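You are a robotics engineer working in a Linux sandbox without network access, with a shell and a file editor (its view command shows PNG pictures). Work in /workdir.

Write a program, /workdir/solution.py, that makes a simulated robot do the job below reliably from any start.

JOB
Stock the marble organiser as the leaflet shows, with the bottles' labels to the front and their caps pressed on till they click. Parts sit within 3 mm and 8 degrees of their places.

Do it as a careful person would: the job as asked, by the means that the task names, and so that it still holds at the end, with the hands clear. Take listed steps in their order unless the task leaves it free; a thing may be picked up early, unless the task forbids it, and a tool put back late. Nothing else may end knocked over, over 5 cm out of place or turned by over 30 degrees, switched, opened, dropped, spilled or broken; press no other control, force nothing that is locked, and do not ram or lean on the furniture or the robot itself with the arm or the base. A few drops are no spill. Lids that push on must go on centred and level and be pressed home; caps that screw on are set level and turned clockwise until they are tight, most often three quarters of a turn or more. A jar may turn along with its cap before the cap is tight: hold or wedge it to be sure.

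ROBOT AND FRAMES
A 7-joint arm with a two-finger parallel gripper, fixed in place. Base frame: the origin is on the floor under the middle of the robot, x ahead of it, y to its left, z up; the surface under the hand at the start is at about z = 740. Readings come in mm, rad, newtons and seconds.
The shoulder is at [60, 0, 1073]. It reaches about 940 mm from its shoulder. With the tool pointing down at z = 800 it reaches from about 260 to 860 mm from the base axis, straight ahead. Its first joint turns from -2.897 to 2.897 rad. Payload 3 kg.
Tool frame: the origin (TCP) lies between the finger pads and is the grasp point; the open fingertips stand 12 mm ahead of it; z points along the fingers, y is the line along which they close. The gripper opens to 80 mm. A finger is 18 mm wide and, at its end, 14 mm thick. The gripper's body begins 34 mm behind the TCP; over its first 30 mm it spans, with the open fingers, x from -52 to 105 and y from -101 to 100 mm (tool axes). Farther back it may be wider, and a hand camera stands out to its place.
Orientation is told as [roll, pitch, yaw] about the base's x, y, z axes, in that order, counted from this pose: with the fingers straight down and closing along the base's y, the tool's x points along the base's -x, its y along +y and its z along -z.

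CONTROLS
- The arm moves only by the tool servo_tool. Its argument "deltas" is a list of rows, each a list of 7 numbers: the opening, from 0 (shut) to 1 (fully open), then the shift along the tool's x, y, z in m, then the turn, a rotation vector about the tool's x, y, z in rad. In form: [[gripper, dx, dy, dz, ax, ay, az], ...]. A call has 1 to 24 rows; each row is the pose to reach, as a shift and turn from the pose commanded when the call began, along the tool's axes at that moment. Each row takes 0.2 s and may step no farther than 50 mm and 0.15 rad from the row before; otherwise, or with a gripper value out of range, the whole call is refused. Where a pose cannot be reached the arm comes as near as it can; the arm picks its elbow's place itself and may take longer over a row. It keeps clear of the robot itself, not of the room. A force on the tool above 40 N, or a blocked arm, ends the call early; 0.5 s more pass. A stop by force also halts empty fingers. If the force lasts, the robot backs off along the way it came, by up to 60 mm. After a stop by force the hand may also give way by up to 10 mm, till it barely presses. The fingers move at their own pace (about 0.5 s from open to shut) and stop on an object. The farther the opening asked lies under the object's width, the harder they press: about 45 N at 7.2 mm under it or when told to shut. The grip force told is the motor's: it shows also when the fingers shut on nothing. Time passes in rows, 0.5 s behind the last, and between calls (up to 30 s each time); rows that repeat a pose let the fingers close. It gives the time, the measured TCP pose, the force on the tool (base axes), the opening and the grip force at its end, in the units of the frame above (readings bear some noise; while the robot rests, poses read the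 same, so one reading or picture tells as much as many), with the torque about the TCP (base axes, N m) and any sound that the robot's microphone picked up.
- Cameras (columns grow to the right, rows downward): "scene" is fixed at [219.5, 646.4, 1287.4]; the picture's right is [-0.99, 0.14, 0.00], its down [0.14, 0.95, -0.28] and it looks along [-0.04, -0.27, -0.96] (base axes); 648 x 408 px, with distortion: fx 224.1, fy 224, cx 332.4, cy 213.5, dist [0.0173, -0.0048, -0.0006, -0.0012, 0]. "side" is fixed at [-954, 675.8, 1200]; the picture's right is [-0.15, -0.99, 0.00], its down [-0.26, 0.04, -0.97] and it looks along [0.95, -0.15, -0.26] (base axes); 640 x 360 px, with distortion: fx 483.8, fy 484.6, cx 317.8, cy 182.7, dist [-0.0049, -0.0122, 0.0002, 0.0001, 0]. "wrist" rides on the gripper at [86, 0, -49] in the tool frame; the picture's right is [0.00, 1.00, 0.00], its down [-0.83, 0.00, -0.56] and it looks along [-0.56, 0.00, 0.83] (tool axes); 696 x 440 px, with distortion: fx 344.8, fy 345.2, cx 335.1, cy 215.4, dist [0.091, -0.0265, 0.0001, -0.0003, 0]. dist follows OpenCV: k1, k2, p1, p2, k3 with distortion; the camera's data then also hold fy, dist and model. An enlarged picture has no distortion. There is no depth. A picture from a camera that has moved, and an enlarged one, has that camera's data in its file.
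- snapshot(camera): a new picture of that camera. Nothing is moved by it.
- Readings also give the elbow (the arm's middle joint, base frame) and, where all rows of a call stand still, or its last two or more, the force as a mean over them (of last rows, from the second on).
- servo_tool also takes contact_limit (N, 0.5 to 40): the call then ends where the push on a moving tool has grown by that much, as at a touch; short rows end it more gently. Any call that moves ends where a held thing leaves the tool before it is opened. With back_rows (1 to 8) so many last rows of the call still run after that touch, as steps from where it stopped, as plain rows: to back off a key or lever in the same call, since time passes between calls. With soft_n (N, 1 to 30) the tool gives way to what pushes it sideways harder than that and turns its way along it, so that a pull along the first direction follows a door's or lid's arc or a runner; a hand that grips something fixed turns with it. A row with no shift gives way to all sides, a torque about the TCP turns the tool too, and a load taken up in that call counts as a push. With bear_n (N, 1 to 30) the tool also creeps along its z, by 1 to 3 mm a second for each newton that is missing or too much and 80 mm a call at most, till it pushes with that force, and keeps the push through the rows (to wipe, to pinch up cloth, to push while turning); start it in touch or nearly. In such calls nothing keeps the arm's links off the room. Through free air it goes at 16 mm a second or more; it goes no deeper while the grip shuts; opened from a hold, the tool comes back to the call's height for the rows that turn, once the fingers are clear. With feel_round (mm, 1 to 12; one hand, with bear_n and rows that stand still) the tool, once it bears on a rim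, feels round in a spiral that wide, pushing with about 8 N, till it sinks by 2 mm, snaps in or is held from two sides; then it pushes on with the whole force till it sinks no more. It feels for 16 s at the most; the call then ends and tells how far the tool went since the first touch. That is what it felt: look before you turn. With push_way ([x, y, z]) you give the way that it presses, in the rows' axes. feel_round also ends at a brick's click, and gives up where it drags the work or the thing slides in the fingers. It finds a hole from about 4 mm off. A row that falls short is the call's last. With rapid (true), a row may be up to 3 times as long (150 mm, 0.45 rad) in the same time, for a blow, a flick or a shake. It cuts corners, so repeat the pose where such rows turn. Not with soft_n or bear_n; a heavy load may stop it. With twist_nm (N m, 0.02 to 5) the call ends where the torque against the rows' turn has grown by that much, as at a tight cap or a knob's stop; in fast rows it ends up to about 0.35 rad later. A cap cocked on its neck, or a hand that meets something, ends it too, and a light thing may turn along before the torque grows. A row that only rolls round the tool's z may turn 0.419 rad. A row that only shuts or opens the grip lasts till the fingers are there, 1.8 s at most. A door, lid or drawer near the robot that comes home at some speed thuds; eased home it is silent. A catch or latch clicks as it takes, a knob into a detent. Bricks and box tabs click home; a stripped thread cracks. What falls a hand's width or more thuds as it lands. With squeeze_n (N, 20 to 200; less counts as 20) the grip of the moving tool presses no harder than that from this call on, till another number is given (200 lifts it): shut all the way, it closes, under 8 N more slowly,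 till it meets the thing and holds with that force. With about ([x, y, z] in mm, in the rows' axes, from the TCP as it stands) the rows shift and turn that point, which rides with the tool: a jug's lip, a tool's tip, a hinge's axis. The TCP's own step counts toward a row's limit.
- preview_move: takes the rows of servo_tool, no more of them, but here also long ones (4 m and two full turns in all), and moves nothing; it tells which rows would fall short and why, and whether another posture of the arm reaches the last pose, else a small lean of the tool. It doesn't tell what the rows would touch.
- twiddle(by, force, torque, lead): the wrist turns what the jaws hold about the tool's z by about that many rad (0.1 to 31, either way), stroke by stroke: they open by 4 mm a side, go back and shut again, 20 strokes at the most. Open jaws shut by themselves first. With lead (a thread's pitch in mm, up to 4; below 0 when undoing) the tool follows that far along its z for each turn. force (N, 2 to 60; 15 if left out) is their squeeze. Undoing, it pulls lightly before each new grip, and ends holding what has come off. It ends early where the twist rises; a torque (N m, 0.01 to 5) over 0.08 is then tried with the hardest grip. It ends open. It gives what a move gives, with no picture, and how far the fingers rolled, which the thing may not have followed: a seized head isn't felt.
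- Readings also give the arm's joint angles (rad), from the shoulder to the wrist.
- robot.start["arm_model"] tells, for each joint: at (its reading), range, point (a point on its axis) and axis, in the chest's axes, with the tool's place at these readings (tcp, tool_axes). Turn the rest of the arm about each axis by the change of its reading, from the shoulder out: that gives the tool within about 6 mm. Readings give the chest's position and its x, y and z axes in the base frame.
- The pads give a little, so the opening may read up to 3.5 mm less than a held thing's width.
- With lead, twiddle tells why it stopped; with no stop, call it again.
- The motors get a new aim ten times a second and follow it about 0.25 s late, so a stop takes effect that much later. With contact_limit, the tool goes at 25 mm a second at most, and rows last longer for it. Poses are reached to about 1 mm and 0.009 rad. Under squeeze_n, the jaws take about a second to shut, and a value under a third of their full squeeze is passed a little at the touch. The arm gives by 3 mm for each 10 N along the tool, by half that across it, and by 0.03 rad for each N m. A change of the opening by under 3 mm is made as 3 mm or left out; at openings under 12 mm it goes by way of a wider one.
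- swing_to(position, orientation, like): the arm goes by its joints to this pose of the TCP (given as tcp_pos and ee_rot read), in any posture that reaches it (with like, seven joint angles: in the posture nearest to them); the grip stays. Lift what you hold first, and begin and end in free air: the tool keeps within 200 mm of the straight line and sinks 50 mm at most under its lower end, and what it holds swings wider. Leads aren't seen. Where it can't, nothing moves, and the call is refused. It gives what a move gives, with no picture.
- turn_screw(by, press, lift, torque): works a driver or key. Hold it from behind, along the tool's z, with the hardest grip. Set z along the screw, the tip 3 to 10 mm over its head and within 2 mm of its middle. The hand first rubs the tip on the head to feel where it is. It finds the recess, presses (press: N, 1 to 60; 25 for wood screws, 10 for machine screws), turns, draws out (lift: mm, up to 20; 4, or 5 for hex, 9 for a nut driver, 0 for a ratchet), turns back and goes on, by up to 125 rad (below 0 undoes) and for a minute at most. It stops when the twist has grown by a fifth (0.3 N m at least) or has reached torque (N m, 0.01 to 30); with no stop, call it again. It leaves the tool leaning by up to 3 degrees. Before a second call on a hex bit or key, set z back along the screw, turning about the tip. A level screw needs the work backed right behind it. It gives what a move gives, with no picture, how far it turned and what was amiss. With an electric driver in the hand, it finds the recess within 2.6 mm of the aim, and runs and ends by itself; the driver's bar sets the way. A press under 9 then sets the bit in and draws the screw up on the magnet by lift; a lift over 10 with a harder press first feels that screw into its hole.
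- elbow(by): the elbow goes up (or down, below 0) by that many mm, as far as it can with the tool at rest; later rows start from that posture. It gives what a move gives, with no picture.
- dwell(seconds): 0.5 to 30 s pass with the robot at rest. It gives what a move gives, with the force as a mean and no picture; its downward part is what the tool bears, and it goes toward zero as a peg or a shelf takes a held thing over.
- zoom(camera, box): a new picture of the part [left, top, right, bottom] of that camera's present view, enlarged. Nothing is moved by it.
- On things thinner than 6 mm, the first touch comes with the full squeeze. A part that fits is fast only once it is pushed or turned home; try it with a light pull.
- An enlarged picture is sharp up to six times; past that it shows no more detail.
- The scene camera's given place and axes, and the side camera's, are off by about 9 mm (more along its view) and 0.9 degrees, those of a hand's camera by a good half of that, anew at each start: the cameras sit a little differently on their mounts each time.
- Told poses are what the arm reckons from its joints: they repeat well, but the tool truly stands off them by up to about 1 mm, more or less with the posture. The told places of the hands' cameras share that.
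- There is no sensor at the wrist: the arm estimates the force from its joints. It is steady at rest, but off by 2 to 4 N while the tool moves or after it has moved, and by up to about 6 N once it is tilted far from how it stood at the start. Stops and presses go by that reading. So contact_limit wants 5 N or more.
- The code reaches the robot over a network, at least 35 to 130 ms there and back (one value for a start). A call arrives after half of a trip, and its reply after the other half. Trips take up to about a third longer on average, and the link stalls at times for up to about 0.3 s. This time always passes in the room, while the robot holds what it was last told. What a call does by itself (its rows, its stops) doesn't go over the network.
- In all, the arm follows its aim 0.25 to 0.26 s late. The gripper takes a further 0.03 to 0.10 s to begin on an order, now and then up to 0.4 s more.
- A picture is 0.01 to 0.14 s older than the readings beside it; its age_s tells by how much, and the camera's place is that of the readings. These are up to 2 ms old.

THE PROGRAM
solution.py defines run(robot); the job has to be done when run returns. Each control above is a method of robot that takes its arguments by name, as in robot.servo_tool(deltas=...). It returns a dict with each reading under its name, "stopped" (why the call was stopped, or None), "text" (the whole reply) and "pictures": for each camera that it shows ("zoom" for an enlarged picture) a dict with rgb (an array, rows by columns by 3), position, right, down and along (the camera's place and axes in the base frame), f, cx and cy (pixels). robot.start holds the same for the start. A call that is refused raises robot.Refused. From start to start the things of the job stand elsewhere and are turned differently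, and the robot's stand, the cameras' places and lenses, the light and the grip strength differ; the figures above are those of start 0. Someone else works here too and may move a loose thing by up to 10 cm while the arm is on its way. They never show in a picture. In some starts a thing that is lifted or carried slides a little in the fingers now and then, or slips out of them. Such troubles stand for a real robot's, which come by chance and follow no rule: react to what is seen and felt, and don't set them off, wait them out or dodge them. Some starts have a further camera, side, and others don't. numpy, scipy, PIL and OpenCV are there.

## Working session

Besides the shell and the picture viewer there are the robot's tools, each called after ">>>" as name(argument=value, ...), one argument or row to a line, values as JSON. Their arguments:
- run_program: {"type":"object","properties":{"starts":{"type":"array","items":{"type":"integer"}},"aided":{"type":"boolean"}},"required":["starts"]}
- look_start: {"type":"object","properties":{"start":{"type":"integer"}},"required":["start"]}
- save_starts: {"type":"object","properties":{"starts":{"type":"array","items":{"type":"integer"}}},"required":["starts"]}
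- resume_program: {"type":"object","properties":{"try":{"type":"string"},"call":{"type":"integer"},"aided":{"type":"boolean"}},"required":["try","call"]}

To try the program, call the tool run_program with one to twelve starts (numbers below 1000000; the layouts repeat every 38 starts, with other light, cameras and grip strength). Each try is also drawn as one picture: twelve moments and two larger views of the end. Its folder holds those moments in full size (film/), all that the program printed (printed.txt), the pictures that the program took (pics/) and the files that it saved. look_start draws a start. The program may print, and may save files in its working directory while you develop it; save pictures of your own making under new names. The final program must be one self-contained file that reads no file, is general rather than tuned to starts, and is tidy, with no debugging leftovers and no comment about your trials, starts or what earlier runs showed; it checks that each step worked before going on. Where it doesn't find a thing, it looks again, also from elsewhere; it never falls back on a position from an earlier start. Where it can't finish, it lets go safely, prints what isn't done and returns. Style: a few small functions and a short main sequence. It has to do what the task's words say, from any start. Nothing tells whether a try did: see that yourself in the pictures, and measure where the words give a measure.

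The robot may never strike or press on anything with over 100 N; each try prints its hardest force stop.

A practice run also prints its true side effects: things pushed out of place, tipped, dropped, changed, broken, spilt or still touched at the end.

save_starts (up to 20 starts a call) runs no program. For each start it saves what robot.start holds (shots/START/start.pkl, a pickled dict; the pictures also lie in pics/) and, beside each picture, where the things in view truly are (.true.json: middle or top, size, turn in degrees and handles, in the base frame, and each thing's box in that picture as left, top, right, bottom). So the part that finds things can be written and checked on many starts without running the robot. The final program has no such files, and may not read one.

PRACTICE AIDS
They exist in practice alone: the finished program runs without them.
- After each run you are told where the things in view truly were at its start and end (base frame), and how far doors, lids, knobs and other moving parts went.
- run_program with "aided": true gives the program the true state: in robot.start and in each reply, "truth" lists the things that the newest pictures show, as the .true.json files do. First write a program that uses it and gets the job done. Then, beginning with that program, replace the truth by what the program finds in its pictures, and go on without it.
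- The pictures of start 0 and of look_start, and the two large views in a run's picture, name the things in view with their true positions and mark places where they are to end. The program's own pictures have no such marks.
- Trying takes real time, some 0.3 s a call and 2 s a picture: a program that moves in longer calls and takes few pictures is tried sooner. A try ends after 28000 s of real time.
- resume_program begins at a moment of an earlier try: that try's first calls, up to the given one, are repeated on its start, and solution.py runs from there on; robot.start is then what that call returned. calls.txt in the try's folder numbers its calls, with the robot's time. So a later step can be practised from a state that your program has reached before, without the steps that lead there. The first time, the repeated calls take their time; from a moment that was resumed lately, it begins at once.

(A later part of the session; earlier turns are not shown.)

>>> run_program(
  starts=[34,41,42,43,44,45,46,47,48,49,50,51],
)

```text
start 34: the program ran to its end; ended at 967 s after 568 calls; force stops 0; side effects: none; picture: runs/027_start34/film.png
truly, at the start (base frame, mm): small shampoo bottle middle [595.0, 237.0, 774.0], turned -61.0 degrees; small conditioner bottle middle [486.0, 208.0, 774.0], turned -157.0 degrees; small bath gel bottle middle [622.0, 377.0, 774.0], turned -120.0 degrees; small lotion bottle middle [460.0, 332.0, 774.0], turned -39.0 degrees; dental kit carton middle [582.0, 517.0, 757.0], turned -152.0 degrees; comb carton middle [816.0, 278.0, 760.0], turned 103.0 degrees; shower cap carton middle [488.0, -231.0, 766.0], turned 1.0 degrees; sewing kit carton middle [611.0, -245.0, 762.0], turned 26.0 degrees;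 smoked glass middle [465.0, -551.0, 779.0], turned 67.0 degrees; smoked glass middle [680.0, -504.0, 779.0], turned 48.0 degrees; cotton pad jar middle [702.0, -234.0, 762.0], turned 114.0 degrees; bamboo lid middle [557.0, -341.0, 752.0], turned -25.0 degrees; bath salts jar middle [380.0, -189.0, 767.0], turned -61.0 degrees; cork stopper middle [383.0, -98.0, 750.0], turned 17.0 degrees; welcome card middle [520.0, -425.0, 772.0], turned 0.0 degrees; black bottle cap middle [355.0, 288.0, 748.0], turned -94.0 degrees
truly, at the end (base frame, mm): small shampoo bottle middle [602.0, 140.0, 780.0], turned -89.0 degrees; small conditioner bottle middle [603.0, 92.0, 780.0], turned -90.0 degrees; small bath gel bottle middle [602.0, 44.0, 780.0], turned -89.0 degrees; small lotion bottle middle [603.0, -4.0, 780.0], turned -89.0 degrees; dental kit carton middle [546.0, 76.0, 763.0], turned -90.0 degrees; comb carton middle [504.0, 77.0, 766.0], turned 90.0 degrees; shower cap carton middle [460.0, 122.0, 772.0], turned 90.0 degrees; sewing kit carton middle [460.0, 38.0, 768.0], turned 90.0 degrees; smoked glass middle [596.0, -132.0, 785.0], turned 67.0 degrees; smoked glass middle [596.0, -62.0, 785.0], turned 138.0 degrees; cotton pad jar middle [474.0, -54.0, 768.0], turned 114.0 degrees; bamboo lid middle [474.0, -55.0, 795.0], turned 6.0 degrees; bath salts jar middle [470.0, -130.0, 773.0], turned 14.0 degrees; cork stopper middle [471.0, -131.0, 802.0], turned 18.0 degrees; welcome card middle [535.0, -97.0, 774.0], turned -90.0 degrees; black bottle cap middle [603.0, -4.0, 812.0], turned -138.0 degrees
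cap: the fingers closed to 0.0 mm
dental kit: stopped on the way (stopped in row 12: the held thing left the tool; the commanded pose is now the measured one)
The organiser is stocked.
calls 568 sim 967.3 cpu 107

start 41: the program ran to its end; ended at 1433 s after 761 calls; force stops 0; side effects: none; picture: runs/027_start41/film.png
truly, at the start (base frame, mm): small shampoo bottle middle [290.0, 493.0, 774.0], turned 3.0 degrees; small conditioner bottle middle [371.0, 489.0, 774.0], turned -160.0 degrees; small bath gel bottle middle [126.0, 556.0, 774.0], turned 22.0 degrees; small lotion bottle middle [272.0, 551.0, 774.0], turned 17.0 degrees; dental kit carton middle [352.0, 622.0, 757.0], turned -47.0 degrees; comb carton middle [457.0, 639.0, 760.0], turned -63.0 degrees; shower cap carton middle [322.0, 275.0, 766.0], turned 136.0 degrees; sewing kit carton middle [578.0, 20.0, 762.0], turned -146.0 degrees; smoked glass middle [659.0, 63.0, 779.0], turned -173.0 degrees; smoked glass middle [761.0, 87.0, 779.0], turned -110.0 degrees; cotton pad jar middle [501.0, 58.0, 762.0], turned 59.0 degrees; bamboo lid middle [924.0, -33.0, 752.0], turned -161.0 degrees; bath salts jar middle [695.0, 389.0, 767.0], turned 17.0 degrees; cork stopper middle [793.0, 179.0, 750.0], turned -108.0 degrees; welcome card middle [810.0, -4.0, 772.0], turned 45.0 degrees; black bottle cap middle [224.0, 616.0, 748.0], turned -44.0 degrees
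truly, at the end (base frame, mm): small shampoo bottle middle [468.0, 454.0, 780.0], turned -44.0 degrees; small conditioner bottle middle [502.0, 420.0, 780.0], turned -45.0 degrees; small bath gel bottle middle [537.0, 386.0, 780.0], turned -45.0 degrees; small lotion bottle middle [570.0, 353.0, 780.0], turned -44.0 degrees; dental kit carton middle [474.0, 370.0, 763.0], turned -45.0 degrees; comb carton middle [445.0, 340.0, 766.0], turned 135.0 degrees; shower cap carton middle [380.0, 340.0, 772.0], turned 135.0 degrees; sewing kit carton middle [440.0, 282.0, 768.0], turned 135.0 degrees; smoked glass middle [607.0, 307.0, 785.0], turned 160.0 degrees; smoked glass middle [656.0, 258.0, 785.0], turned -124.0 degrees; cotton pad jar middle [514.0, 227.0, 768.0], turned 73.0 degrees; bamboo lid middle [514.0, 228.0, 795.0], turned 173.0 degrees; bath salts jar middle [565.0, 170.0, 773.0], turned 2.0 degrees; cork stopper middle [566.0, 170.0, 802.0], turned -109.0 degrees; welcome card middle [588.0, 238.0, 774.0], turned -45.0 degrees; black bottle cap middle [502.0, 420.0, 812.0], turned -43.0 degrees
conditioner bottle: stopped on the way (stopped in row 3: the held thing left the tool; the commanded pose is now the measured one)
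cap: stopped on the way (stopped in row 6: the held thing left the tool; the commanded pose is now the measured one)
glass: stopped while lifting (stopped in row 4: the held thing left the tool; the commanded pose is now the measured one)
dental kit: stopped while lifting (stopped in row 5: the held thing left the tool; the commanded pose is now the measured one)
bamboo lid: stopped on the way (stopped in row 5: the held thing left the tool; the commanded pose is now the measured one)
The organiser is stocked.
calls 761 sim 1433.0 cpu 202

start 42: the program ran to its end; ended at 788 s after 489 calls; force stops 0; side effects: none; picture: runs/027_start42/film.png
truly, at the start (base frame, mm): small shampoo bottle middle [178.0, 425.0, 774.0], turned 0.0 degrees; small conditioner bottle middle [277.0, 623.0, 774.0], turned -109.0 degrees; small bath gel bottle middle [47.0, 682.0, 774.0], turned -35.0 degrees; small lotion bottle middle [92.0, 632.0, 774.0], turned -14.0 degrees; dental kit carton middle [172.0, 651.0, 757.0], turned 131.0 degrees; comb carton middle [358.0, 820.0, 760.0], turned -120.0 degrees; shower cap carton middle [735.0, 364.0, 766.0], turned 151.0 degrees; sewing kit carton middle [598.0, 212.0, 762.0], turned 26.0 degrees; smoked glass middle [485.0, 178.0, 779.0], turned 139.0 degrees; smoked glass middle [822.0, 313.0, 779.0], turned 148.0 degrees; cotton pad jar middle [595.0, 437.0, 762.0], turned -44.0 degrees; bamboo lid middle [746.0, 191.0, 752.0], turned -155.0 degrees; bath salts jar middle [657.0, 320.0, 767.0], turned -145.0 degrees; cork stopper middle [614.0, 115.0, 750.0], turned 82.0 degrees; welcome card middle [704.0, 103.0, 772.0], turned 45.0 degrees; black bottle cap middle [0.0, 588.0, 748.0], turned -23.0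 degrees
truly, at the end (base frame, mm): small shampoo bottle middle [362.0, 560.0, 780.0], turned -45.0 degrees; small conditioner bottle middle [396.0, 526.0, 780.0], turned -45.0 degrees; small bath gel bottle middle [429.0, 493.0, 780.0], turned -43.0 degrees; small lotion bottle middle [463.0, 459.0, 780.0], turned -44.0 degrees; dental kit carton middle [368.0, 475.0, 763.0], turned 135.0 degrees; comb carton middle [338.0, 445.0, 766.0], turned -45.0 degrees; shower cap carton middle [275.0, 447.0, 772.0], turned -45.0 degrees; sewing kit carton middle [334.0, 387.0, 768.0], turned 135.0 degrees; smoked glass middle [550.0, 364.0, 785.0], turned 94.0 degrees; smoked glass middle [501.0, 413.0, 785.0], turned 133.0 degrees; cotton pad jar middle [409.0, 332.0, 768.0], turned 151.0 degrees; bamboo lid middle [408.0, 331.0, 795.0], turned -125.0 degrees; bath salts jar middle [460.0, 276.0, 773.0], turned -175.0 degrees; cork stopper middle [461.0, 276.0, 802.0], turned 97.0 degrees; welcome card middle [483.0, 343.0, 774.0], turned -45.0 degrees; black bottle cap middle [463.0, 459.0, 812.0], turned -66.0 degrees
The organiser is stocked.
calls 489 sim 788.3 cpu 60

start 43: the program ran to its end; ended at 797 s after 489 calls; force stops 0; side effects: none; picture: runs/027_start43/film.png
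truly, at the start (base frame, mm): small shampoo bottle middle [226.0, 566.0, 774.0], turned -10.0 degrees; small conditioner bottle middle [322.0, 578.0, 774.0], turned -126.0 degrees; small bath gel bottle middle [124.0, 714.0, 774.0], turned -35.0 degrees; small lotion bottle middle [143.0, 600.0, 774.0], turned 11.0 degrees; dental kit carton middle [251.0, 694.0, 757.0], turned 146.0 degrees; comb carton middle [396.0, 740.0, 760.0], turned 89.0 degrees; shower cap carton middle [523.0, 134.0, 766.0], turned 155.0 degrees; sewing kit carton middle [667.0, 383.0, 762.0], turned -147.0 degrees; smoked glass middle [750.0, 276.0, 779.0], turned -31.0 degrees; smoked glass middle [890.0, 245.0, 779.0], turned -126.0 degrees; cotton pad jar middle [702.0, 134.0, 762.0], turned -46.0 degrees; bamboo lid middle [614.0, 63.0, 752.0], turned -62.0 degrees; bath salts jar middle [665.0, -6.0, 767.0], turned 75.0 degrees; cork stopper middle [570.0, 189.0, 750.0], turned -49.0 degrees; welcome card middle [739.0, 67.0, 772.0], turned 45.0 degrees; black bottle cap middle [83.0, 505.0, 748.0], turned -78.0 degrees
truly, at the end (base frame, mm): small shampoo bottle middle [397.0, 525.0, 780.0], turned -45.0 degrees; small conditioner bottle middle [431.0, 491.0, 780.0], turned -46.0 degrees; small bath gel bottle middle [465.0, 457.0, 780.0], turned -45.0 degrees; small lotion bottle middle [500.0, 423.0, 780.0], turned -46.0 degrees; dental kit carton middle [404.0, 440.0, 763.0], turned 135.0 degrees; comb carton middle [374.0, 410.0, 766.0], turned 135.0 degrees; shower cap carton middle [309.0, 411.0, 772.0], turned -45.0 degrees; sewing kit carton middle [369.0, 351.0, 768.0], turned 135.0 degrees; smoked glass middle [585.0, 328.0, 785.0], turned -61.0 degrees; smoked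 glass middle [537.0, 377.0, 785.0], turned -51.0 degrees; cotton pad jar middle [444.0, 297.0, 768.0], turned -16.0 degrees; bamboo lid middle [444.0, 296.0, 795.0], turned -16.0 degrees; bath salts jar middle [494.0, 240.0, 773.0], turned 75.0 degrees; cork stopper middle [495.0, 240.0, 802.0], turned -124.0 degrees; welcome card middle [518.0, 308.0, 774.0], turned -45.0 degrees; black bottle cap middle [500.0, 423.0, 812.0], turned -154.0 degrees
The organiser is stocked.
calls 489 sim 796.6 cpu 60

start 44: the program ran to its end; ended at 778 s after 495 calls; force stops 0; side effects: none; picture: runs/027_start44/film.png
truly, at the start (base frame, mm): small shampoo bottle middle [139.0, 581.0, 774.0], turned -7.0 degrees; small conditioner bottle middle [191.0, 635.0, 774.0], turned -94.0 degrees; small bath gel bottle middle [188.0, 727.0, 774.0], turned -36.0 degrees; small lotion bottle middle [101.0, 625.0, 774.0], turned -8.0 degrees; dental kit carton middle [83.0, 753.0, 757.0], turned -39.0 degrees; comb carton middle [277.0, 639.0, 760.0], turned -130.0 degrees; shower cap carton middle [710.0, 298.0, 766.0], turned -155.0 degrees; sewing kit carton middle [640.0, 331.0, 762.0], turned 110.0 degrees; smoked glass middle [521.0, 547.0, 779.0], turned -87.0 degrees; smoked glass middle [684.0, 404.0, 779.0], turned -132.0 degrees; cotton pad jar middle [502.0, 252.0, 762.0], turned 21.0 degrees; bamboo lid middle [594.0, 208.0, 752.0], turned 51.0 degrees; bath salts jar middle [783.0, 97.0, 767.0], turned -3.0 degrees; cork stopper middle [592.0, 485.0, 750.0], turned 49.0 degrees; welcome card middle [668.0, 138.0, 772.0], turned 45.0 degrees; black bottle cap middle [64.0, 693.0, 748.0], turned -39.0 degrees
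truly, at the end (base frame, mm): small shampoo bottle middle [327.0, 596.0, 780.0], turned -44.0 degrees; small conditioner bottle middle [360.0, 562.0, 780.0], turned -44.0 degrees; small bath gel bottle middle [395.0, 528.0, 780.0], turned -45.0 degrees; small lotion bottle middle [429.0, 493.0, 780.0], turned -45.0 degrees; dental kit carton middle [333.0, 511.0, 763.0], turned -45.0 degrees; comb carton middle [303.0, 481.0, 766.0], turned -45.0 degrees; shower cap carton middle [239.0, 483.0, 772.0], turned -45.0 degrees; sewing kit carton middle [298.0, 423.0, 768.0], turned 135.0 degrees; smoked glass middle [514.0, 399.0, 785.0], turned -147.0 degrees; smoked glass middle [465.0, 449.0, 785.0], turned -72.0 degrees; cotton pad jar middle [374.0, 368.0, 768.0], turned 81.0 degrees; bamboo lid middle [374.0, 369.0, 795.0], turned 81.0 degrees; bath salts jar middle [423.0, 311.0, 773.0], turned -17.0 degrees; cork stopper middle [424.0, 312.0, 802.0], turned 4.0 degrees; welcome card middle [447.0, 379.0, 774.0], turned -45.0 degrees; black bottle cap middle [360.0, 562.0, 812.0], turned -113.0 degrees
The organiser is stocked.
calls 495 sim 778.3 cpu 62

start 45: the program ran to its end; ended at 1016 s after 587 calls; force stops 0; side effects: none; picture: runs/027_start45/film.png
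truly, at the start (base frame, mm): small shampoo bottle middle [366.0, -94.0, 774.0], turned -125.0 degrees; small conditioner bottle middle [557.0, -186.0, 774.0], turned 162.0 degrees; small bath gel bottle middle [612.0, 15.0, 774.0], turned 175.0 degrees; small lotion bottle middle [575.0, -129.0, 774.0], turned -53.0 degrees; dental kit carton middle [788.0, -283.0, 757.0], turned 56.0 degrees; comb carton middle [665.0, -202.0, 760.0], turned -161.0 degrees; shower cap carton middle [19.0, -436.0, 766.0], turned -90.0 degrees; sewing kit carton middle [13.0, -761.0, 762.0], turned -120.0 degrees; smoked glass middle [135.0, -742.0, 779.0], turned 49.0 degrees; smoked glass middle [187.0, -558.0, 779.0], turned 21.0 degrees; cotton pad jar middle [62.0, -532.0, 762.0], turned -143.0 degrees; bamboo lid middle [-51.0, -660.0, 752.0], turned -126.0 degrees; bath salts jar middle [280.0, -821.0, 767.0], turned 91.0 degrees; cork stopper middle [344.0, -574.0, 750.0], turned 95.0 degrees; welcome card middle [32.0, -633.0, 772.0], turned -45.0 degrees; black bottle cap middle [478.0, 44.0, 748.0], turned -139.0 degrees
truly, at the end (base frame, mm): small shampoo bottle middle [489.0, -292.0, 780.0], turned -139.0 degrees; small conditioner bottle middle [455.0, -326.0, 780.0], turned -135.0 degrees; small bath gel bottle middle [422.0, -359.0, 780.0], turned -136.0 degrees; small lotion bottle middle [388.0, -393.0, 780.0], turned -135.0 degrees; dental kit carton middle [405.0, -298.0, 763.0], turned -135.0 degrees; comb carton middle [375.0, -267.0, 766.0], turned -135.0 degrees; shower cap carton middle [377.0, -204.0, 772.0], turned 45.0 degrees; sewing kit carton middle [317.0, -263.0, 768.0], turned -135.0 degrees; smoked glass middle [294.0, -479.0, 785.0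], turned 34.0 degrees; smoked glass middle [343.0, -430.0, 785.0], turned 6.0 degrees; cotton pad jar middle [262.0, -339.0, 768.0], turned -113.0 degrees; bamboo lid middle [263.0, -338.0, 795.0], turned -78.0 degrees; bath salts jar middle [205.0, -389.0, 773.0], turned 166.0 degrees; cork stopper middle [206.0, -389.0, 802.0], turned -86.0 degrees; welcome card middle [272.0, -411.0, 774.0], turned -135.0 degrees; black bottle cap middle [388.0, -393.0, 812.0], turned -155.0 degrees
bath gel bottle: stopped on the way (stopped in row 16: the held thing left the tool; the commanded pose is now the measured one)
The organiser is stocked.
calls 587 sim 1016.1 cpu 105

start 46: the program ran to its end; ended at 852 s after 523 calls; force stops 1, the hardest at 40 N; side effects: none; picture: runs/027_start46/film.png
truly, at the start (base frame, mm): small shampoo bottle middle [264.0, 686.0, 774.0], turned 2.0 degrees; small conditioner bottle middle [239.0, 581.0, 774.0], turned -113.0 degrees; small bath gel bottle middle [206.0, 626.0, 774.0], turned -60.0 degrees; small lotion bottle middle [322.0, 656.0, 774.0], turned 15.0 degrees; dental kit carton middle [424.0, 664.0, 757.0], turned -40.0 degrees; comb carton middle [282.0, 846.0, 760.0], turned -121.0 degrees; shower cap carton middle [414.0, 263.0, 766.0], turned 55.0 degrees; sewing kit carton middle [775.0, 311.0, 762.0], turned -93.0 degrees; smoked glass middle [582.0, 531.0, 779.0], turned -38.0 degrees; smoked glass middle [636.0, 319.0, 779.0], turned -166.0 degrees; cotton pad jar middle [581.0, 198.0, 762.0], turned 159.0 degrees; bamboo lid middle [617.0, 109.0, 752.0], turned 109.0 degrees; bath salts jar middle [914.0, 241.0, 767.0], turned 6.0 degrees; cork stopper middle [686.0, 429.0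, 750.0], turned 103.0 degrees; welcome card middle [739.0, 138.0, 772.0], turned 45.0 degrees; black bottle cap middle [151.0, 714.0, 748.0], turned -15.0 degrees
truly, at the end (base frame, mm): small shampoo bottle middle [398.0, 596.0, 780.0], turned -45.0 degrees; small conditioner bottle middle [431.0, 562.0, 780.0], turned -45.0 degrees; small bath gel bottle middle [466.0, 527.0, 780.0], turned -44.0 degrees; small lotion bottle middle [500.0, 494.0, 780.0], turned -45.0 degrees; dental kit carton middle [403.0, 511.0, 763.0], turned -45.0 degrees; comb carton middle [373.0, 481.0, 766.0], turned 135.0 degrees; shower cap carton middle [309.0, 482.0, 772.0], turned 135.0 degrees; sewing kit carton middle [369.0, 424.0, 768.0], turned -45.0 degrees; smoked glass middle [535.0, 448.0, 785.0], turned 7.0 degrees; smoked glass middle [585.0, 400.0, 785.0], turned 149.0 degrees; cotton pad jar middle [445.0, 368.0, 768.0], turned -170.0 degrees; bamboo lid middle [445.0, 367.0, 795.0], turned 141.0 degrees; bath salts jar middle [495.0, 311.0, 773.0], turned 80.0 degrees; cork stopper middle [496.0, 312.0, 802.0], turned 88.0 degrees; welcome card middle [518.0, 379.0, 774.0], turned -45.0 degrees; black bottle cap middle [431.0, 562.0, 812.0], turned -17.0 degrees
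The organiser is stocked.
calls 523 sim 851.6 cpu 64

start 47: the program ran to its end; ended at 905 s after 544 calls; force stops 0; side effects: none; picture: runs/027_start47/film.png
truly, at the start (base frame, mm): small shampoo bottle middle [458.0, -167.0, 774.0], turned -86.0 degrees; small conditioner bottle middle [388.0, -195.0, 774.0], turned 150.0 degrees; small bath gel bottle middle [571.0, -213.0, 774.0], turned -137.0 degrees; small lotion bottle middle [467.0, -272.0, 774.0], turned -141.0 degrees; dental kit carton middle [318.0, -125.0, 757.0], turned -132.0 degrees; comb carton middle [709.0, -304.0, 760.0], turned -54.0 degrees; shower cap carton middle [188.0, -238.0, 766.0], turned 91.0 degrees; sewing kit carton middle [87.0, -674.0, 762.0], turned -127.0 degrees; smoked glass middle [-16.0, -820.0, 779.0], turned 163.0 degrees; smoked glass middle [-129.0, -705.0, 779.0], turned -63.0 degrees; cotton pad jar middle [285.0, -649.0, 762.0], turned 59.0 degrees; bamboo lid middle [34.0, -573.0, 752.0], turned 151.0 degrees; bath salts jar middle [173.0, -623.0, 767.0], turned 78.0 degrees; cork stopper middle [316.0, -745.0, 750.0], turned 152.0 degrees; welcome card middle [-39.0, -704.0, 772.0], turned -45.0 degrees; black bottle cap middle [567.0, -61.0, 748.0], turned -123.0 degrees
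truly, at the end (base frame, mm): small shampoo bottle middle [419.0, -363.0, 780.0], turned -135.0 degrees; small conditioner bottle middle [385.0, -395.0, 780.0], turned -135.0 degrees; small bath gel bottle middle [351.0, -430.0, 780.0], turned -135.0 degrees; small lotion bottle middle [316.0, -465.0, 780.0], turned -135.0 degrees; dental kit carton middle [334.0, -368.0, 763.0], turned 45.0 degrees; comb carton middle [304.0, -338.0, 766.0], turned -135.0 degrees; shower cap carton middle [305.0, -274.0, 772.0], turned 45.0 degrees; sewing kit carton middle [245.0, -334.0, 768.0], turned -135.0 degrees; smoked glass middle [222.0, -550.0, 785.0], turned 148.0 degrees; smoked glass middle [272.0, -501.0, 785.0], turned -63.0 degrees; cotton pad jar middle [191.0, -410.0, 768.0], turned 9.0 degrees; bamboo lid middle [191.0, -410.0, 795.0], turned 165.0 degrees; bath salts jar middle [135.0, -459.0, 773.0], turned 153.0 degrees; cork stopper middle [134.0, -460.0, 802.0], turned 92.0 degrees; welcome card middle [202.0, -483.0, 774.0], turned -135.0 degrees; black bottle cap middle [316.0, -465.0, 812.0], turned 147.0 degrees
cotton pad jar: things have moved
The organiser is stocked.
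calls 544 sim 905.2 cpu 96

start 48: the program ran to its end; ended at 855 s after 519 calls; force stops 0; side effects: none; picture: runs/027_start48/film.png
truly, at the start (base frame, mm): small shampoo bottle middle [416.0, 236.0, 774.0], turned -59.0 degrees; small conditioner bottle middle [434.0, 121.0, 774.0], turned -112.0 degrees; small bath gel bottle middle [459.0, 316.0, 774.0], turned -133.0 degrees; small lotion bottle middle [472.0, 202.0, 774.0], turned -46.0 degrees; dental kit carton middle [538.0, 264.0, 757.0], turned -88.0 degrees; comb carton middle [637.0, 121.0, 760.0], turned -84.0 degrees; shower cap carton middle [540.0, -592.0, 766.0], turned -110.0 degrees; sewing kit carton middle [379.0, -582.0, 762.0], turned -104.0 degrees; smoked glass middle [639.0, -233.0, 779.0], turned 12.0 degrees; smoked glass middle [780.0, -296.0, 779.0], turned -16.0 degrees; cotton pad jar middle [688.0, -392.0, 762.0], turned 93.0 degrees; bamboo lid middle [540.0, -352.0, 752.0], turned 125.0 degrees; bath salts jar middle [418.0, -389.0, 767.0], turned 103.0 degrees; cork stopper middle [326.0, -490.0, 750.0], turned -150.0 degrees; welcome card middle [470.0, -525.0, 772.0], turned 0.0 degrees; black bottle cap middle [393.0, 339.0, 748.0], turned -79.0 degrees
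truly, at the end (base frame, mm): small shampoo bottle middle [553.0, 40.0, 780.0], turned -90.0 degrees; small conditioner bottle middle [553.0, -8.0, 780.0], turned -89.0 degrees; small bath gel bottle middle [553.0, -56.0, 780.0], turned -90.0 degrees; small lotion bottle middle [552.0, -103.0, 780.0], turned -91.0 degrees; dental kit carton middle [497.0, -23.0, 763.0], turned 90.0 degrees; comb carton middle [455.0, -24.0, 766.0], turned 90.0 degrees; shower cap carton middle [410.0, 22.0, 772.0], turned 90.0 degrees; sewing kit carton middle [410.0, -62.0, 768.0], turned -90.0 degrees; smoked glass middle [545.0, -161.0, 785.0], turned -33.0 degrees; smoked glass middle [547.0, -233.0, 785.0], turned -1.0 degrees; cotton pad jar middle [425.0, -154.0, 768.0], turned 93.0 degrees; bamboo lid middle [426.0, -154.0, 795.0], turned 140.0 degrees; bath salts jar middle [420.0, -230.0, 773.0], turned 102.0 degrees; cork stopper middle [421.0, -230.0, 802.0], turned -120.0 degrees; welcome card middle [484.0, -198.0, 774.0], turned -90.0 degrees; black bottle cap middle [553.0, -56.0, 812.0], turned -139.0 degrees
The organiser is stocked.
calls 519 sim 854.6 cpu 63

start 49: the program ran to its end; ended at 1347 s after 718 calls; force stops 0; side effects: none; picture: runs/027_start49/film.png
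truly, at the start (base frame, mm): small shampoo bottle middle [361.0, 569.0, 774.0], turned -50.0 degrees; small conditioner bottle middle [399.0, 511.0, 774.0], turned -137.0 degrees; small bath gel bottle middle [498.0, 622.0, 774.0], turned -85.0 degrees; small lotion bottle middle [426.0, 697.0, 774.0], turned -33.0 degrees; dental kit carton middle [608.0, 439.0, 757.0], turned 95.0 degrees; comb carton middle [603.0, 691.0, 760.0], turned -52.0 degrees; shower cap carton middle [584.0, 171.0, 766.0], turned 158.0 degrees; sewing kit carton middle [524.0, -71.0, 762.0], turned 24.0 degrees; smoked glass middle [501.0, 40.0, 779.0], turned 108.0 degrees; smoked glass middle [590.0, 251.0, 779.0], turned 158.0 degrees; cotton pad jar middle [273.0, 118.0, 762.0], turned 41.0 degrees; bamboo lid middle [302.0, -48.0, 752.0], turned 67.0 degrees; bath salts jar middle [724.0, -64.0, 767.0], turned -161.0 degrees; cork stopper middle [656.0, -85.0, 750.0], turned -173.0 degrees; welcome card middle [420.0, -125.0, 772.0], turned 0.0 degrees; black bottle cap middle [438.0, 770.0, 748.0], turned -117.0 degrees
truly, at the end (base frame, mm): small shampoo bottle middle [502.0, 440.0, 780.0], turned -90.0 degrees; small conditioner bottle middle [502.0, 392.0, 780.0], turned -90.0 degrees; small bath gel bottle middle [502.0, 344.0, 780.0], turned -91.0 degrees; small lotion bottle middle [501.0, 296.0, 780.0], turned -91.0 degrees; dental kit carton middle [447.0, 375.0, 763.0], turned 90.0 degrees; comb carton middle [404.0, 376.0, 766.0], turned -90.0 degrees; shower cap carton middle [361.0, 423.0, 772.0], turned -90.0 degrees; sewing kit carton middle [360.0, 337.0, 768.0], turned 90.0 degrees; smoked glass middle [496.0, 239.0, 785.0], turned 153.0 degrees; smoked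 glass middle [497.0, 168.0, 785.0], turned -172.0 degrees; cotton pad jar middle [374.0, 246.0, 768.0], turned 116.0 degrees; bamboo lid middle [375.0, 246.0, 795.0], turned 127.0 degrees; bath salts jar middle [370.0, 169.0, 773.0], turned -117.0 degrees; cork stopper middle [370.0, 169.0, 802.0], turned -128.0 degrees; welcome card middle [434.0, 202.0, 774.0], turned -90.0 degrees; black bottle cap middle [502.0, 392.0, 812.0], turned 168.0 degrees
lotion bottle: stopped while lifting (stopped in row 5: the held thing left the tool; the commanded pose is now the measured one)
cap: the fingers closed to 0.0 mm
cap: stopped while lifting (stopped in row 5: the held thing left the tool; the commanded pose is now the measured one)
dental kit: stopped while lifting (stopped in row 4: the held thing left the tool; the commanded pose is now the measured one)
The organiser is stocked.
calls 718 sim 1346.9 cpu 176

start 50: the program ran to its end; ended at 1078 s after 623 calls; force stops 0; side effects: none; picture: runs/027_start50/film.png
truly, at the start (base frame, mm): small shampoo bottle middle [285.0, 568.0, 774.0], turned -34.0 degrees; small conditioner bottle middle [244.0, 497.0, 774.0], turned -116.0 degrees; small bath gel bottle middle [152.0, 615.0, 774.0], turned -48.0 degrees; small lotion bottle middle [249.0, 614.0, 774.0], turned 22.0 degrees; dental kit carton middle [50.0, 630.0, 757.0], turned -118.0 degrees; comb carton middle [201.0, 727.0, 760.0], turned -111.0 degrees; shower cap carton middle [329.0, 243.0, 766.0], turned -48.0 degrees; sewing kit carton middle [714.0, 211.0, 762.0], turned -129.0 degrees; smoked glass middle [718.0, 87.0, 779.0], turned -3.0 degrees; smoked glass middle [579.0, 112.0, 779.0], turned 151.0 degrees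; cotton pad jar middle [596.0, 449.0, 762.0], turned 67.0 degrees; bamboo lid middle [806.0, 133.0, 752.0], turned -88.0 degrees; bath salts jar middle [706.0, 319.0, 767.0], turned 64.0 degrees; cork stopper middle [615.0, -10.0, 750.0], turned -59.0 degrees; welcome card middle [774.0, 32.0, 772.0], turned 45.0 degrees; black bottle cap middle [88.0, 509.0, 748.0], turned -22.0 degrees
truly, at the end (base frame, mm): small shampoo bottle middle [433.0, 489.0, 780.0], turned -46.0 degrees; small conditioner bottle middle [466.0, 456.0, 780.0], turned -45.0 degrees; small bath gel bottle middle [500.0, 422.0, 780.0], turned -45.0 degrees; small lotion bottle middle [534.0, 388.0, 780.0], turned -45.0 degrees; dental kit carton middle [439.0, 405.0, 763.0], turned -45.0 degrees; comb carton middle [408.0, 376.0, 766.0], turned -45.0 degrees; shower cap carton middle [346.0, 377.0, 772.0], turned 135.0 degrees; sewing kit carton middle [405.0, 316.0, 768.0], turned 135.0 degrees; smoked glass middle [620.0, 293.0, 785.0], turned -33.0 degrees; smoked glass middle [571.0, 343.0, 785.0], turned 121.0 degrees; cotton pad jar middle [480.0, 262.0, 768.0], turned -113.0 degrees; bamboo lid middle [480.0, 263.0, 795.0], turned -73.0 degrees; bath salts jar middle [530.0, 206.0, 773.0], turned 4.0 degrees; cork stopper middle [530.0, 206.0, 802.0], turned -29.0 degrees; welcome card middle [553.0, 273.0, 774.0], turned -45.0 degrees; black bottle cap middle [534.0, 388.0, 812.0], turned -38.0 degrees
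cap: the fingers closed to 0.0 mm
The organiser is stocked.
calls 623 sim 1077.9 cpu 92

start 51: the program ran to its end; ended at 913 s after 518 calls; force stops 0; side effects: none; picture: runs/027_start51/film.png
truly, at the start (base frame, mm): small shampoo bottle middle [311.0, 575.0, 774.0], turned 0.0 degrees; small conditioner bottle middle [334.0, 521.0, 774.0], turned -128.0 degrees; small bath gel bottle middle [206.0, 579.0, 774.0], turned 100.0 degrees; small lotion bottle middle [308.0, 466.0, 774.0], turned 9.0 degrees; dental kit carton middle [74.0, 627.0, 757.0], turned 110.0 degrees; comb carton middle [442.0, 642.0, 760.0], turned 55.0 degrees; shower cap carton middle [679.0, 359.0, 766.0], turned -113.0 degrees; sewing kit carton middle [444.0, 177.0, 762.0], turned 134.0 degrees; smoked glass middle [860.0, 246.0, 779.0], turned -44.0 degrees; smoked glass middle [942.0, 160.0, 779.0], turned -116.0 degrees; cotton pad jar middle [553.0, 491.0, 762.0], turned 44.0 degrees; bamboo lid middle [661.0, 142.0, 752.0], turned -134.0 degrees; bath salts jar middle [835.0, 152.0, 767.0], turned -59.0 degrees; cork stopper middle [865.0, 84.0, 750.0], turned -126.0 degrees; welcome card middle [810.0, -4.0, 772.0], turned 45.0 degrees; black bottle cap middle [232.0, 535.0, 748.0], turned -72.0 degrees
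truly, at the end (base frame, mm): small shampoo bottle middle [469.0, 455.0, 780.0], turned -45.0 degrees; small conditioner bottle middle [503.0, 421.0, 780.0], turned -47.0 degrees; small bath gel bottle middle [537.0, 386.0, 780.0], turned -45.0 degrees; small lotion bottle middle [571.0, 352.0, 780.0], turned -45.0 degrees; dental kit carton middle [474.0, 370.0, 763.0], turned -45.0 degrees; comb carton middle [444.0, 340.0, 766.0], turned -45.0 degrees; shower cap carton middle [381.0, 340.0, 772.0], turned -45.0 degrees; sewing kit carton middle [439.0, 282.0, 768.0], turned 135.0 degrees; smoked glass middle [606.0, 307.0, 785.0], turned -89.0 degrees; smoked glass middle [657.0, 257.0, 785.0], turned -168.0 degrees; cotton pad jar middle [516.0, 226.0, 768.0], turned 30.0 degrees; bamboo lid middle [516.0, 226.0, 795.0], turned 136.0 degrees; bath salts jar middle [566.0, 170.0, 773.0], turned -44.0 degrees; cork stopper middle [567.0, 170.0, 802.0], turned -111.0 degrees; welcome card middle [588.0, 238.0, 774.0], turned -45.0 degrees; black bottle cap middle [537.0, 386.0, 812.0], turned -147.0 degrees
The organiser is stocked.
calls 518 sim 913.2 cpu 75
```

```bash
cd /workdir && ls && wc -l src/*.py && cat build.sh && cat src/a_head.py src/b_data.py | cut -c1-220
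```

```text
__pycache__
build.sh
col1.py
col2.py
dev.py
drop1.py
drop2.py
drop3.py
ed.py
ev.py
ev2.py
ev3.sh
geo.py
hand.pkl
hand.py
lg.sh
lib0.py
mont.py
org0.py
org1.pkl
org1.py
org2.pkl
org2.py
pics
r26.sh
r36.sh
rec.py
recal.pkl
runs
shots
solution.py
src
src_bak1
start0
survey_collector.py
t1.py
t10.py
t11.py
t12.py
t13.py
t14.py
t15.py
t16.py
t17.py
t18.py
t19.py
t2.py
t20.py
t21.py
t22.py
t23.py
t24.py
t25.py
t26.py
t27.py
t28.py
t29.py
t3.py
t30.py
t31.py
t32.py
t33.py
t34.py
t35.py
t36.py
t37.py
t38.py
t39.py
t4.py
t40.py
t41.py
t42.py
t43.py
t44.py
t45.py
t46.py
t47.py
t5.py
t6.py
t6b.py
t7.py
t8.py
t9.py
tail.py
tile.py
truth.py
v
   15 src/a_head.py
  140 src/b_data.py
   58 src/c_geom.py
  305 src/d_see.py
  138 src/e_kin.py
  124 src/e_lost.py
  163 src/f_plan.py
   81 src/g_arm.py
  432 src/h_job.py
 1456 total
#!/bin/bash
cd /workdir
if [ "$1" = final ]; then cat src/*.py > solution.py; else cat src/*.py tail.py > solution.py; fi
python3 -m py_compile solution.py && wc -l solution.py
"""Stocks the marble organiser: finds each part with the wrist camera, sets it in its recess, checks it.

Lengths are in mm and angles in rad. Poses are 4 x 4 matrices in the base frame. The organiser's frame
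lies on the table under its middle, with x to the right and y to the back as seen from its front.
"""
from dataclasses import dataclass, replace
from functools import cached_property
from itertools import chain, islice, product

import cv2
import numpy as np
from scipy.ndimage import gaussian_filter1d, maximum_filter1d, uniform_filter1d
from scipy.spatial import ConvexHull
from scipy.spatial.transform import Rotation



# ---------------------------------------------------------------- the things

TABLE = 740.0
SLAB, RIM, FLOOR = 18.0, 16.8, 6.0
LABEL = np.radians(124)

# Ranges of hue (degrees), saturation and brightness, the last two as logarithms against the table's grey.
COLOURS = {
    'green': (95, 135, 0.22, 9, -9, 9), 'yellow': (67, 90, 0.40, 9, -9, 9), 'wood': (47, 67, 0.28, 0.9, -9, 9),
    'orange': (15, 47, 0.48, 9, -9, 9), 'brown': (12, 44, 0.13, 0.48, -9, 0.1), 'pink': (-25, 8, 0.23, 9, -9, 9),
    'purple': (-90, -40, 0.14, 9, -9, 9), 'navy': (-140, -110, 0.11, 9, -9, 0), 'blue': (-168, -140, 0.25, 9, -9, 9),
    'teal': (160, 192, 0.19, 9, -9, 9), 'black': (0, 360, 0, 0.12, -9, -0.45),
    'smoke': (135, 210, 0.045, 0.19, -0.9, 0.1), 'white': (30, 90, 0.05, 0.28, -0.25, 9)}


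def drum(width, low, high, top_width=None):
    """A round block: its lower and its upper ring of corners."""
    angles = np.linspace(0, 2 * np.pi, 32, endpoint=False)
    return np.array([np.c_[np.cos(angles) * w / 2, np.sin(angles) * w / 2, 0 * angles + z]
                     for w, z in ((width, low), (top_width or width, high))])


def box(length, width, low, high, x=0.0, y=0.0):
    corners = np.array([[1, -1], [1, 1], [-1, 1], [-1, -1]]) * [length / 2, width / 2] + [x, y]
    return np.array([np.c_[corners, [z] * 4] for z in (low, high)])


STAND, SLOT = box(85, 31, 0, 14), 4.0    # the card's stand, and how high its slot keeps the card


def arc(width, z, span=2 * np.pi):
    """Points on an arc about -y, with the arc's direction and the outward normal at each."""
    angles = np.linspace(-span / 2, span / 2, int(span * width / 5))
    out = np.c_[np.sin(angles), -np.cos(angles), 0 * angles]
    return np.array([out * width / 2 + [0, 0, z], np.cross([0, 0, 1], out), out])


def label_edges():
    sides = [arc(28.2, z, LABEL)[:, [0, -1]] for z in np.arange(19, 48, 1.5)]
    for side in sides:
        side[1] = 0, 0, 1
    return np.hstack([arc(28.2, 18, LABEL), arc(28.2, 48, LABEL), *sides])


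def mouth_edge(width, z, way=1):
    edge = arc(width, z)
    edge[2] = 0, 0, way
    return edge


@dataclass(eq=False)
class Thing:
    """Convex blocks, the body first, in a frame at the middle of the foot; a printed front faces -y."""
    name: str
    colour: str
    blocks: list
    grip: tuple = ()        # width between the fingers, then heights of the grasp point, the best first
    place: tuple = ()       # of the foot, in the frame of the host
    host: 'Thing' = None
    lean: float = 0.0       # towards the front as it is set in, to keep the hand off the bottles
    marks: np.ndarray = None    # further edges on its faces
    pose: np.ndarray = None

    @property
    def round(self):
        return self.blocks[0].shape[1] > 4

    @property
    def labelled(self):
        return self.name.endswith('bottle')

    @property
    def corners(self):
        return np.vstack([block.reshape(-1, 3) for block in self.blocks])

    @property
    def height(self):
        return self.corners[:, 2].max()

    @cached_property
    def centre(self):
        """Height of the centre of mass."""
        volumes = [np.ptp(block, axis=(0, 1)).prod() for block in self.blocks]
        return np.average([block[..., 2].mean() for block in self.blocks], weights=volumes)

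    @property
    def middle(self):
        return shift(*apply(self.pose, [0, 0, self.height / 2]))

    @property
    def lowest(self):
        return apply(self.pose, self.corners)[:, 2].min()

    @property
    def closure(self):
        return self.host is not None and self.host.host is not None

    @property
    def goal(self):
        return self.host.pose @ shift(*self.place)


def stock_list(organiser):
    """The parts in the leaflet's order."""
    def part(name, colour, blocks, grip, x, y, lean=0.0, marks=None):
        return Thing(name, colour, blocks, grip, (x, y, FLOOR), organiser, lean, marks)

    bottle, label = [drum(28, 1.5, 53), drum(28, 53, 55.5, 15.5), drum(14, 55.5, 67)], label_edges()
    bottles = [part(name + ' bottle', colour, bottle, (28, 42, 48), x, 72, marks=label) for name, colour, x in (
        ('shampoo', 'green', -140), ('conditioner', 'blue', -92), ('bath gel', 'yellow', -44), ('lotion', 'pink', 4))]
    caps = [Thing('cap', 'black', [drum(21.6, 0.6, 15.4)], (21, 15, 18), (0, 0, 58), host, marks=mouth_edge(15.5, 0.3, -1))
            for host in bottles]
    glasses = [part('glass', 'smoke', [drum(53.9, 0.8, 77)], (54, 64, 72), x, 66, marks=mouth_edge(48, 77.3))
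               for x in (62, 132)]
    flats = [part('dental kit', 'black', [box(149.6, 19.6, 0.3, 34)], (20, 30, 36), -76, 16, 0.12),
             part('comb', 'purple', [box(149.6, 13.6, 0.3, 40)], (14, 34, 41), -76, -26, 0.07),
             part('shower cap', 'brown', [box(51.6, 17.6, 0.3, 51.8)], (18, 40, 48), -122, -70),
             part('sewing kit', 'teal', [box(63.6, 17.6, 0.3, 43.8)], (18, 34, 42), -38, -70),
             part('card', 'white', [box(64, 3, 0, 55.7)], (3, 46, 52), 98, 4)]
    jars = [part('cotton pad jar', 'navy', [drum(50, 1, 43.2)], (50, 32, 40), 54, -56, marks=mouth_edge(45.2, 43.8)),
            part('bath salts jar', 'orange', [drum(42, 1, 53.2)], (42, 40, 48), 130, -60, marks=mouth_edge(37.3, 53.8))]
    lid = [drum(49.8, 7.5, 10.8), drum(15.8, 10.8, 24), drum(40, 0, 7.5, 43)]
    lids = [Thing('bamboo lid', 'wood', lid, (15, 25, 28), (0, 0, 37), jars[0]),
            Thing('cork', 'wood', [drum(40.6, 8.4, 19.8), drum(33, 0, 8.4, 35)], (41, 22, 25), (0, 0, 46), jars[1])]
    return bottles + caps + glasses + flats + jars + lids


def furnish():
    """The organiser, the leaflet, the card's stand and the parts, all still without a pose."""
    organiser = Thing('organiser', 'white', [box(344, 212, SLAB, SLAB)])
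    parts = stock_list(organiser)
    for part in parts:
        if not part.closure:
            length, width = np.ptp(part.corners, axis=0)[:2].round() + 2
            rim = drum(width, RIM, RIM) if part.round else box(length, width, RIM, RIM)
            organiser.blocks.append(rim + [*part.place[:2], 0])
    leaflet = Thing('leaflet', 'white', [np.array([box(405, 170, 3, 3, y=85)[0], box(405, 4, 275, 275, y=168)[0]])])
    return organiser, leaflet, Thing('stand', 'wood', [STAND]), parts
```

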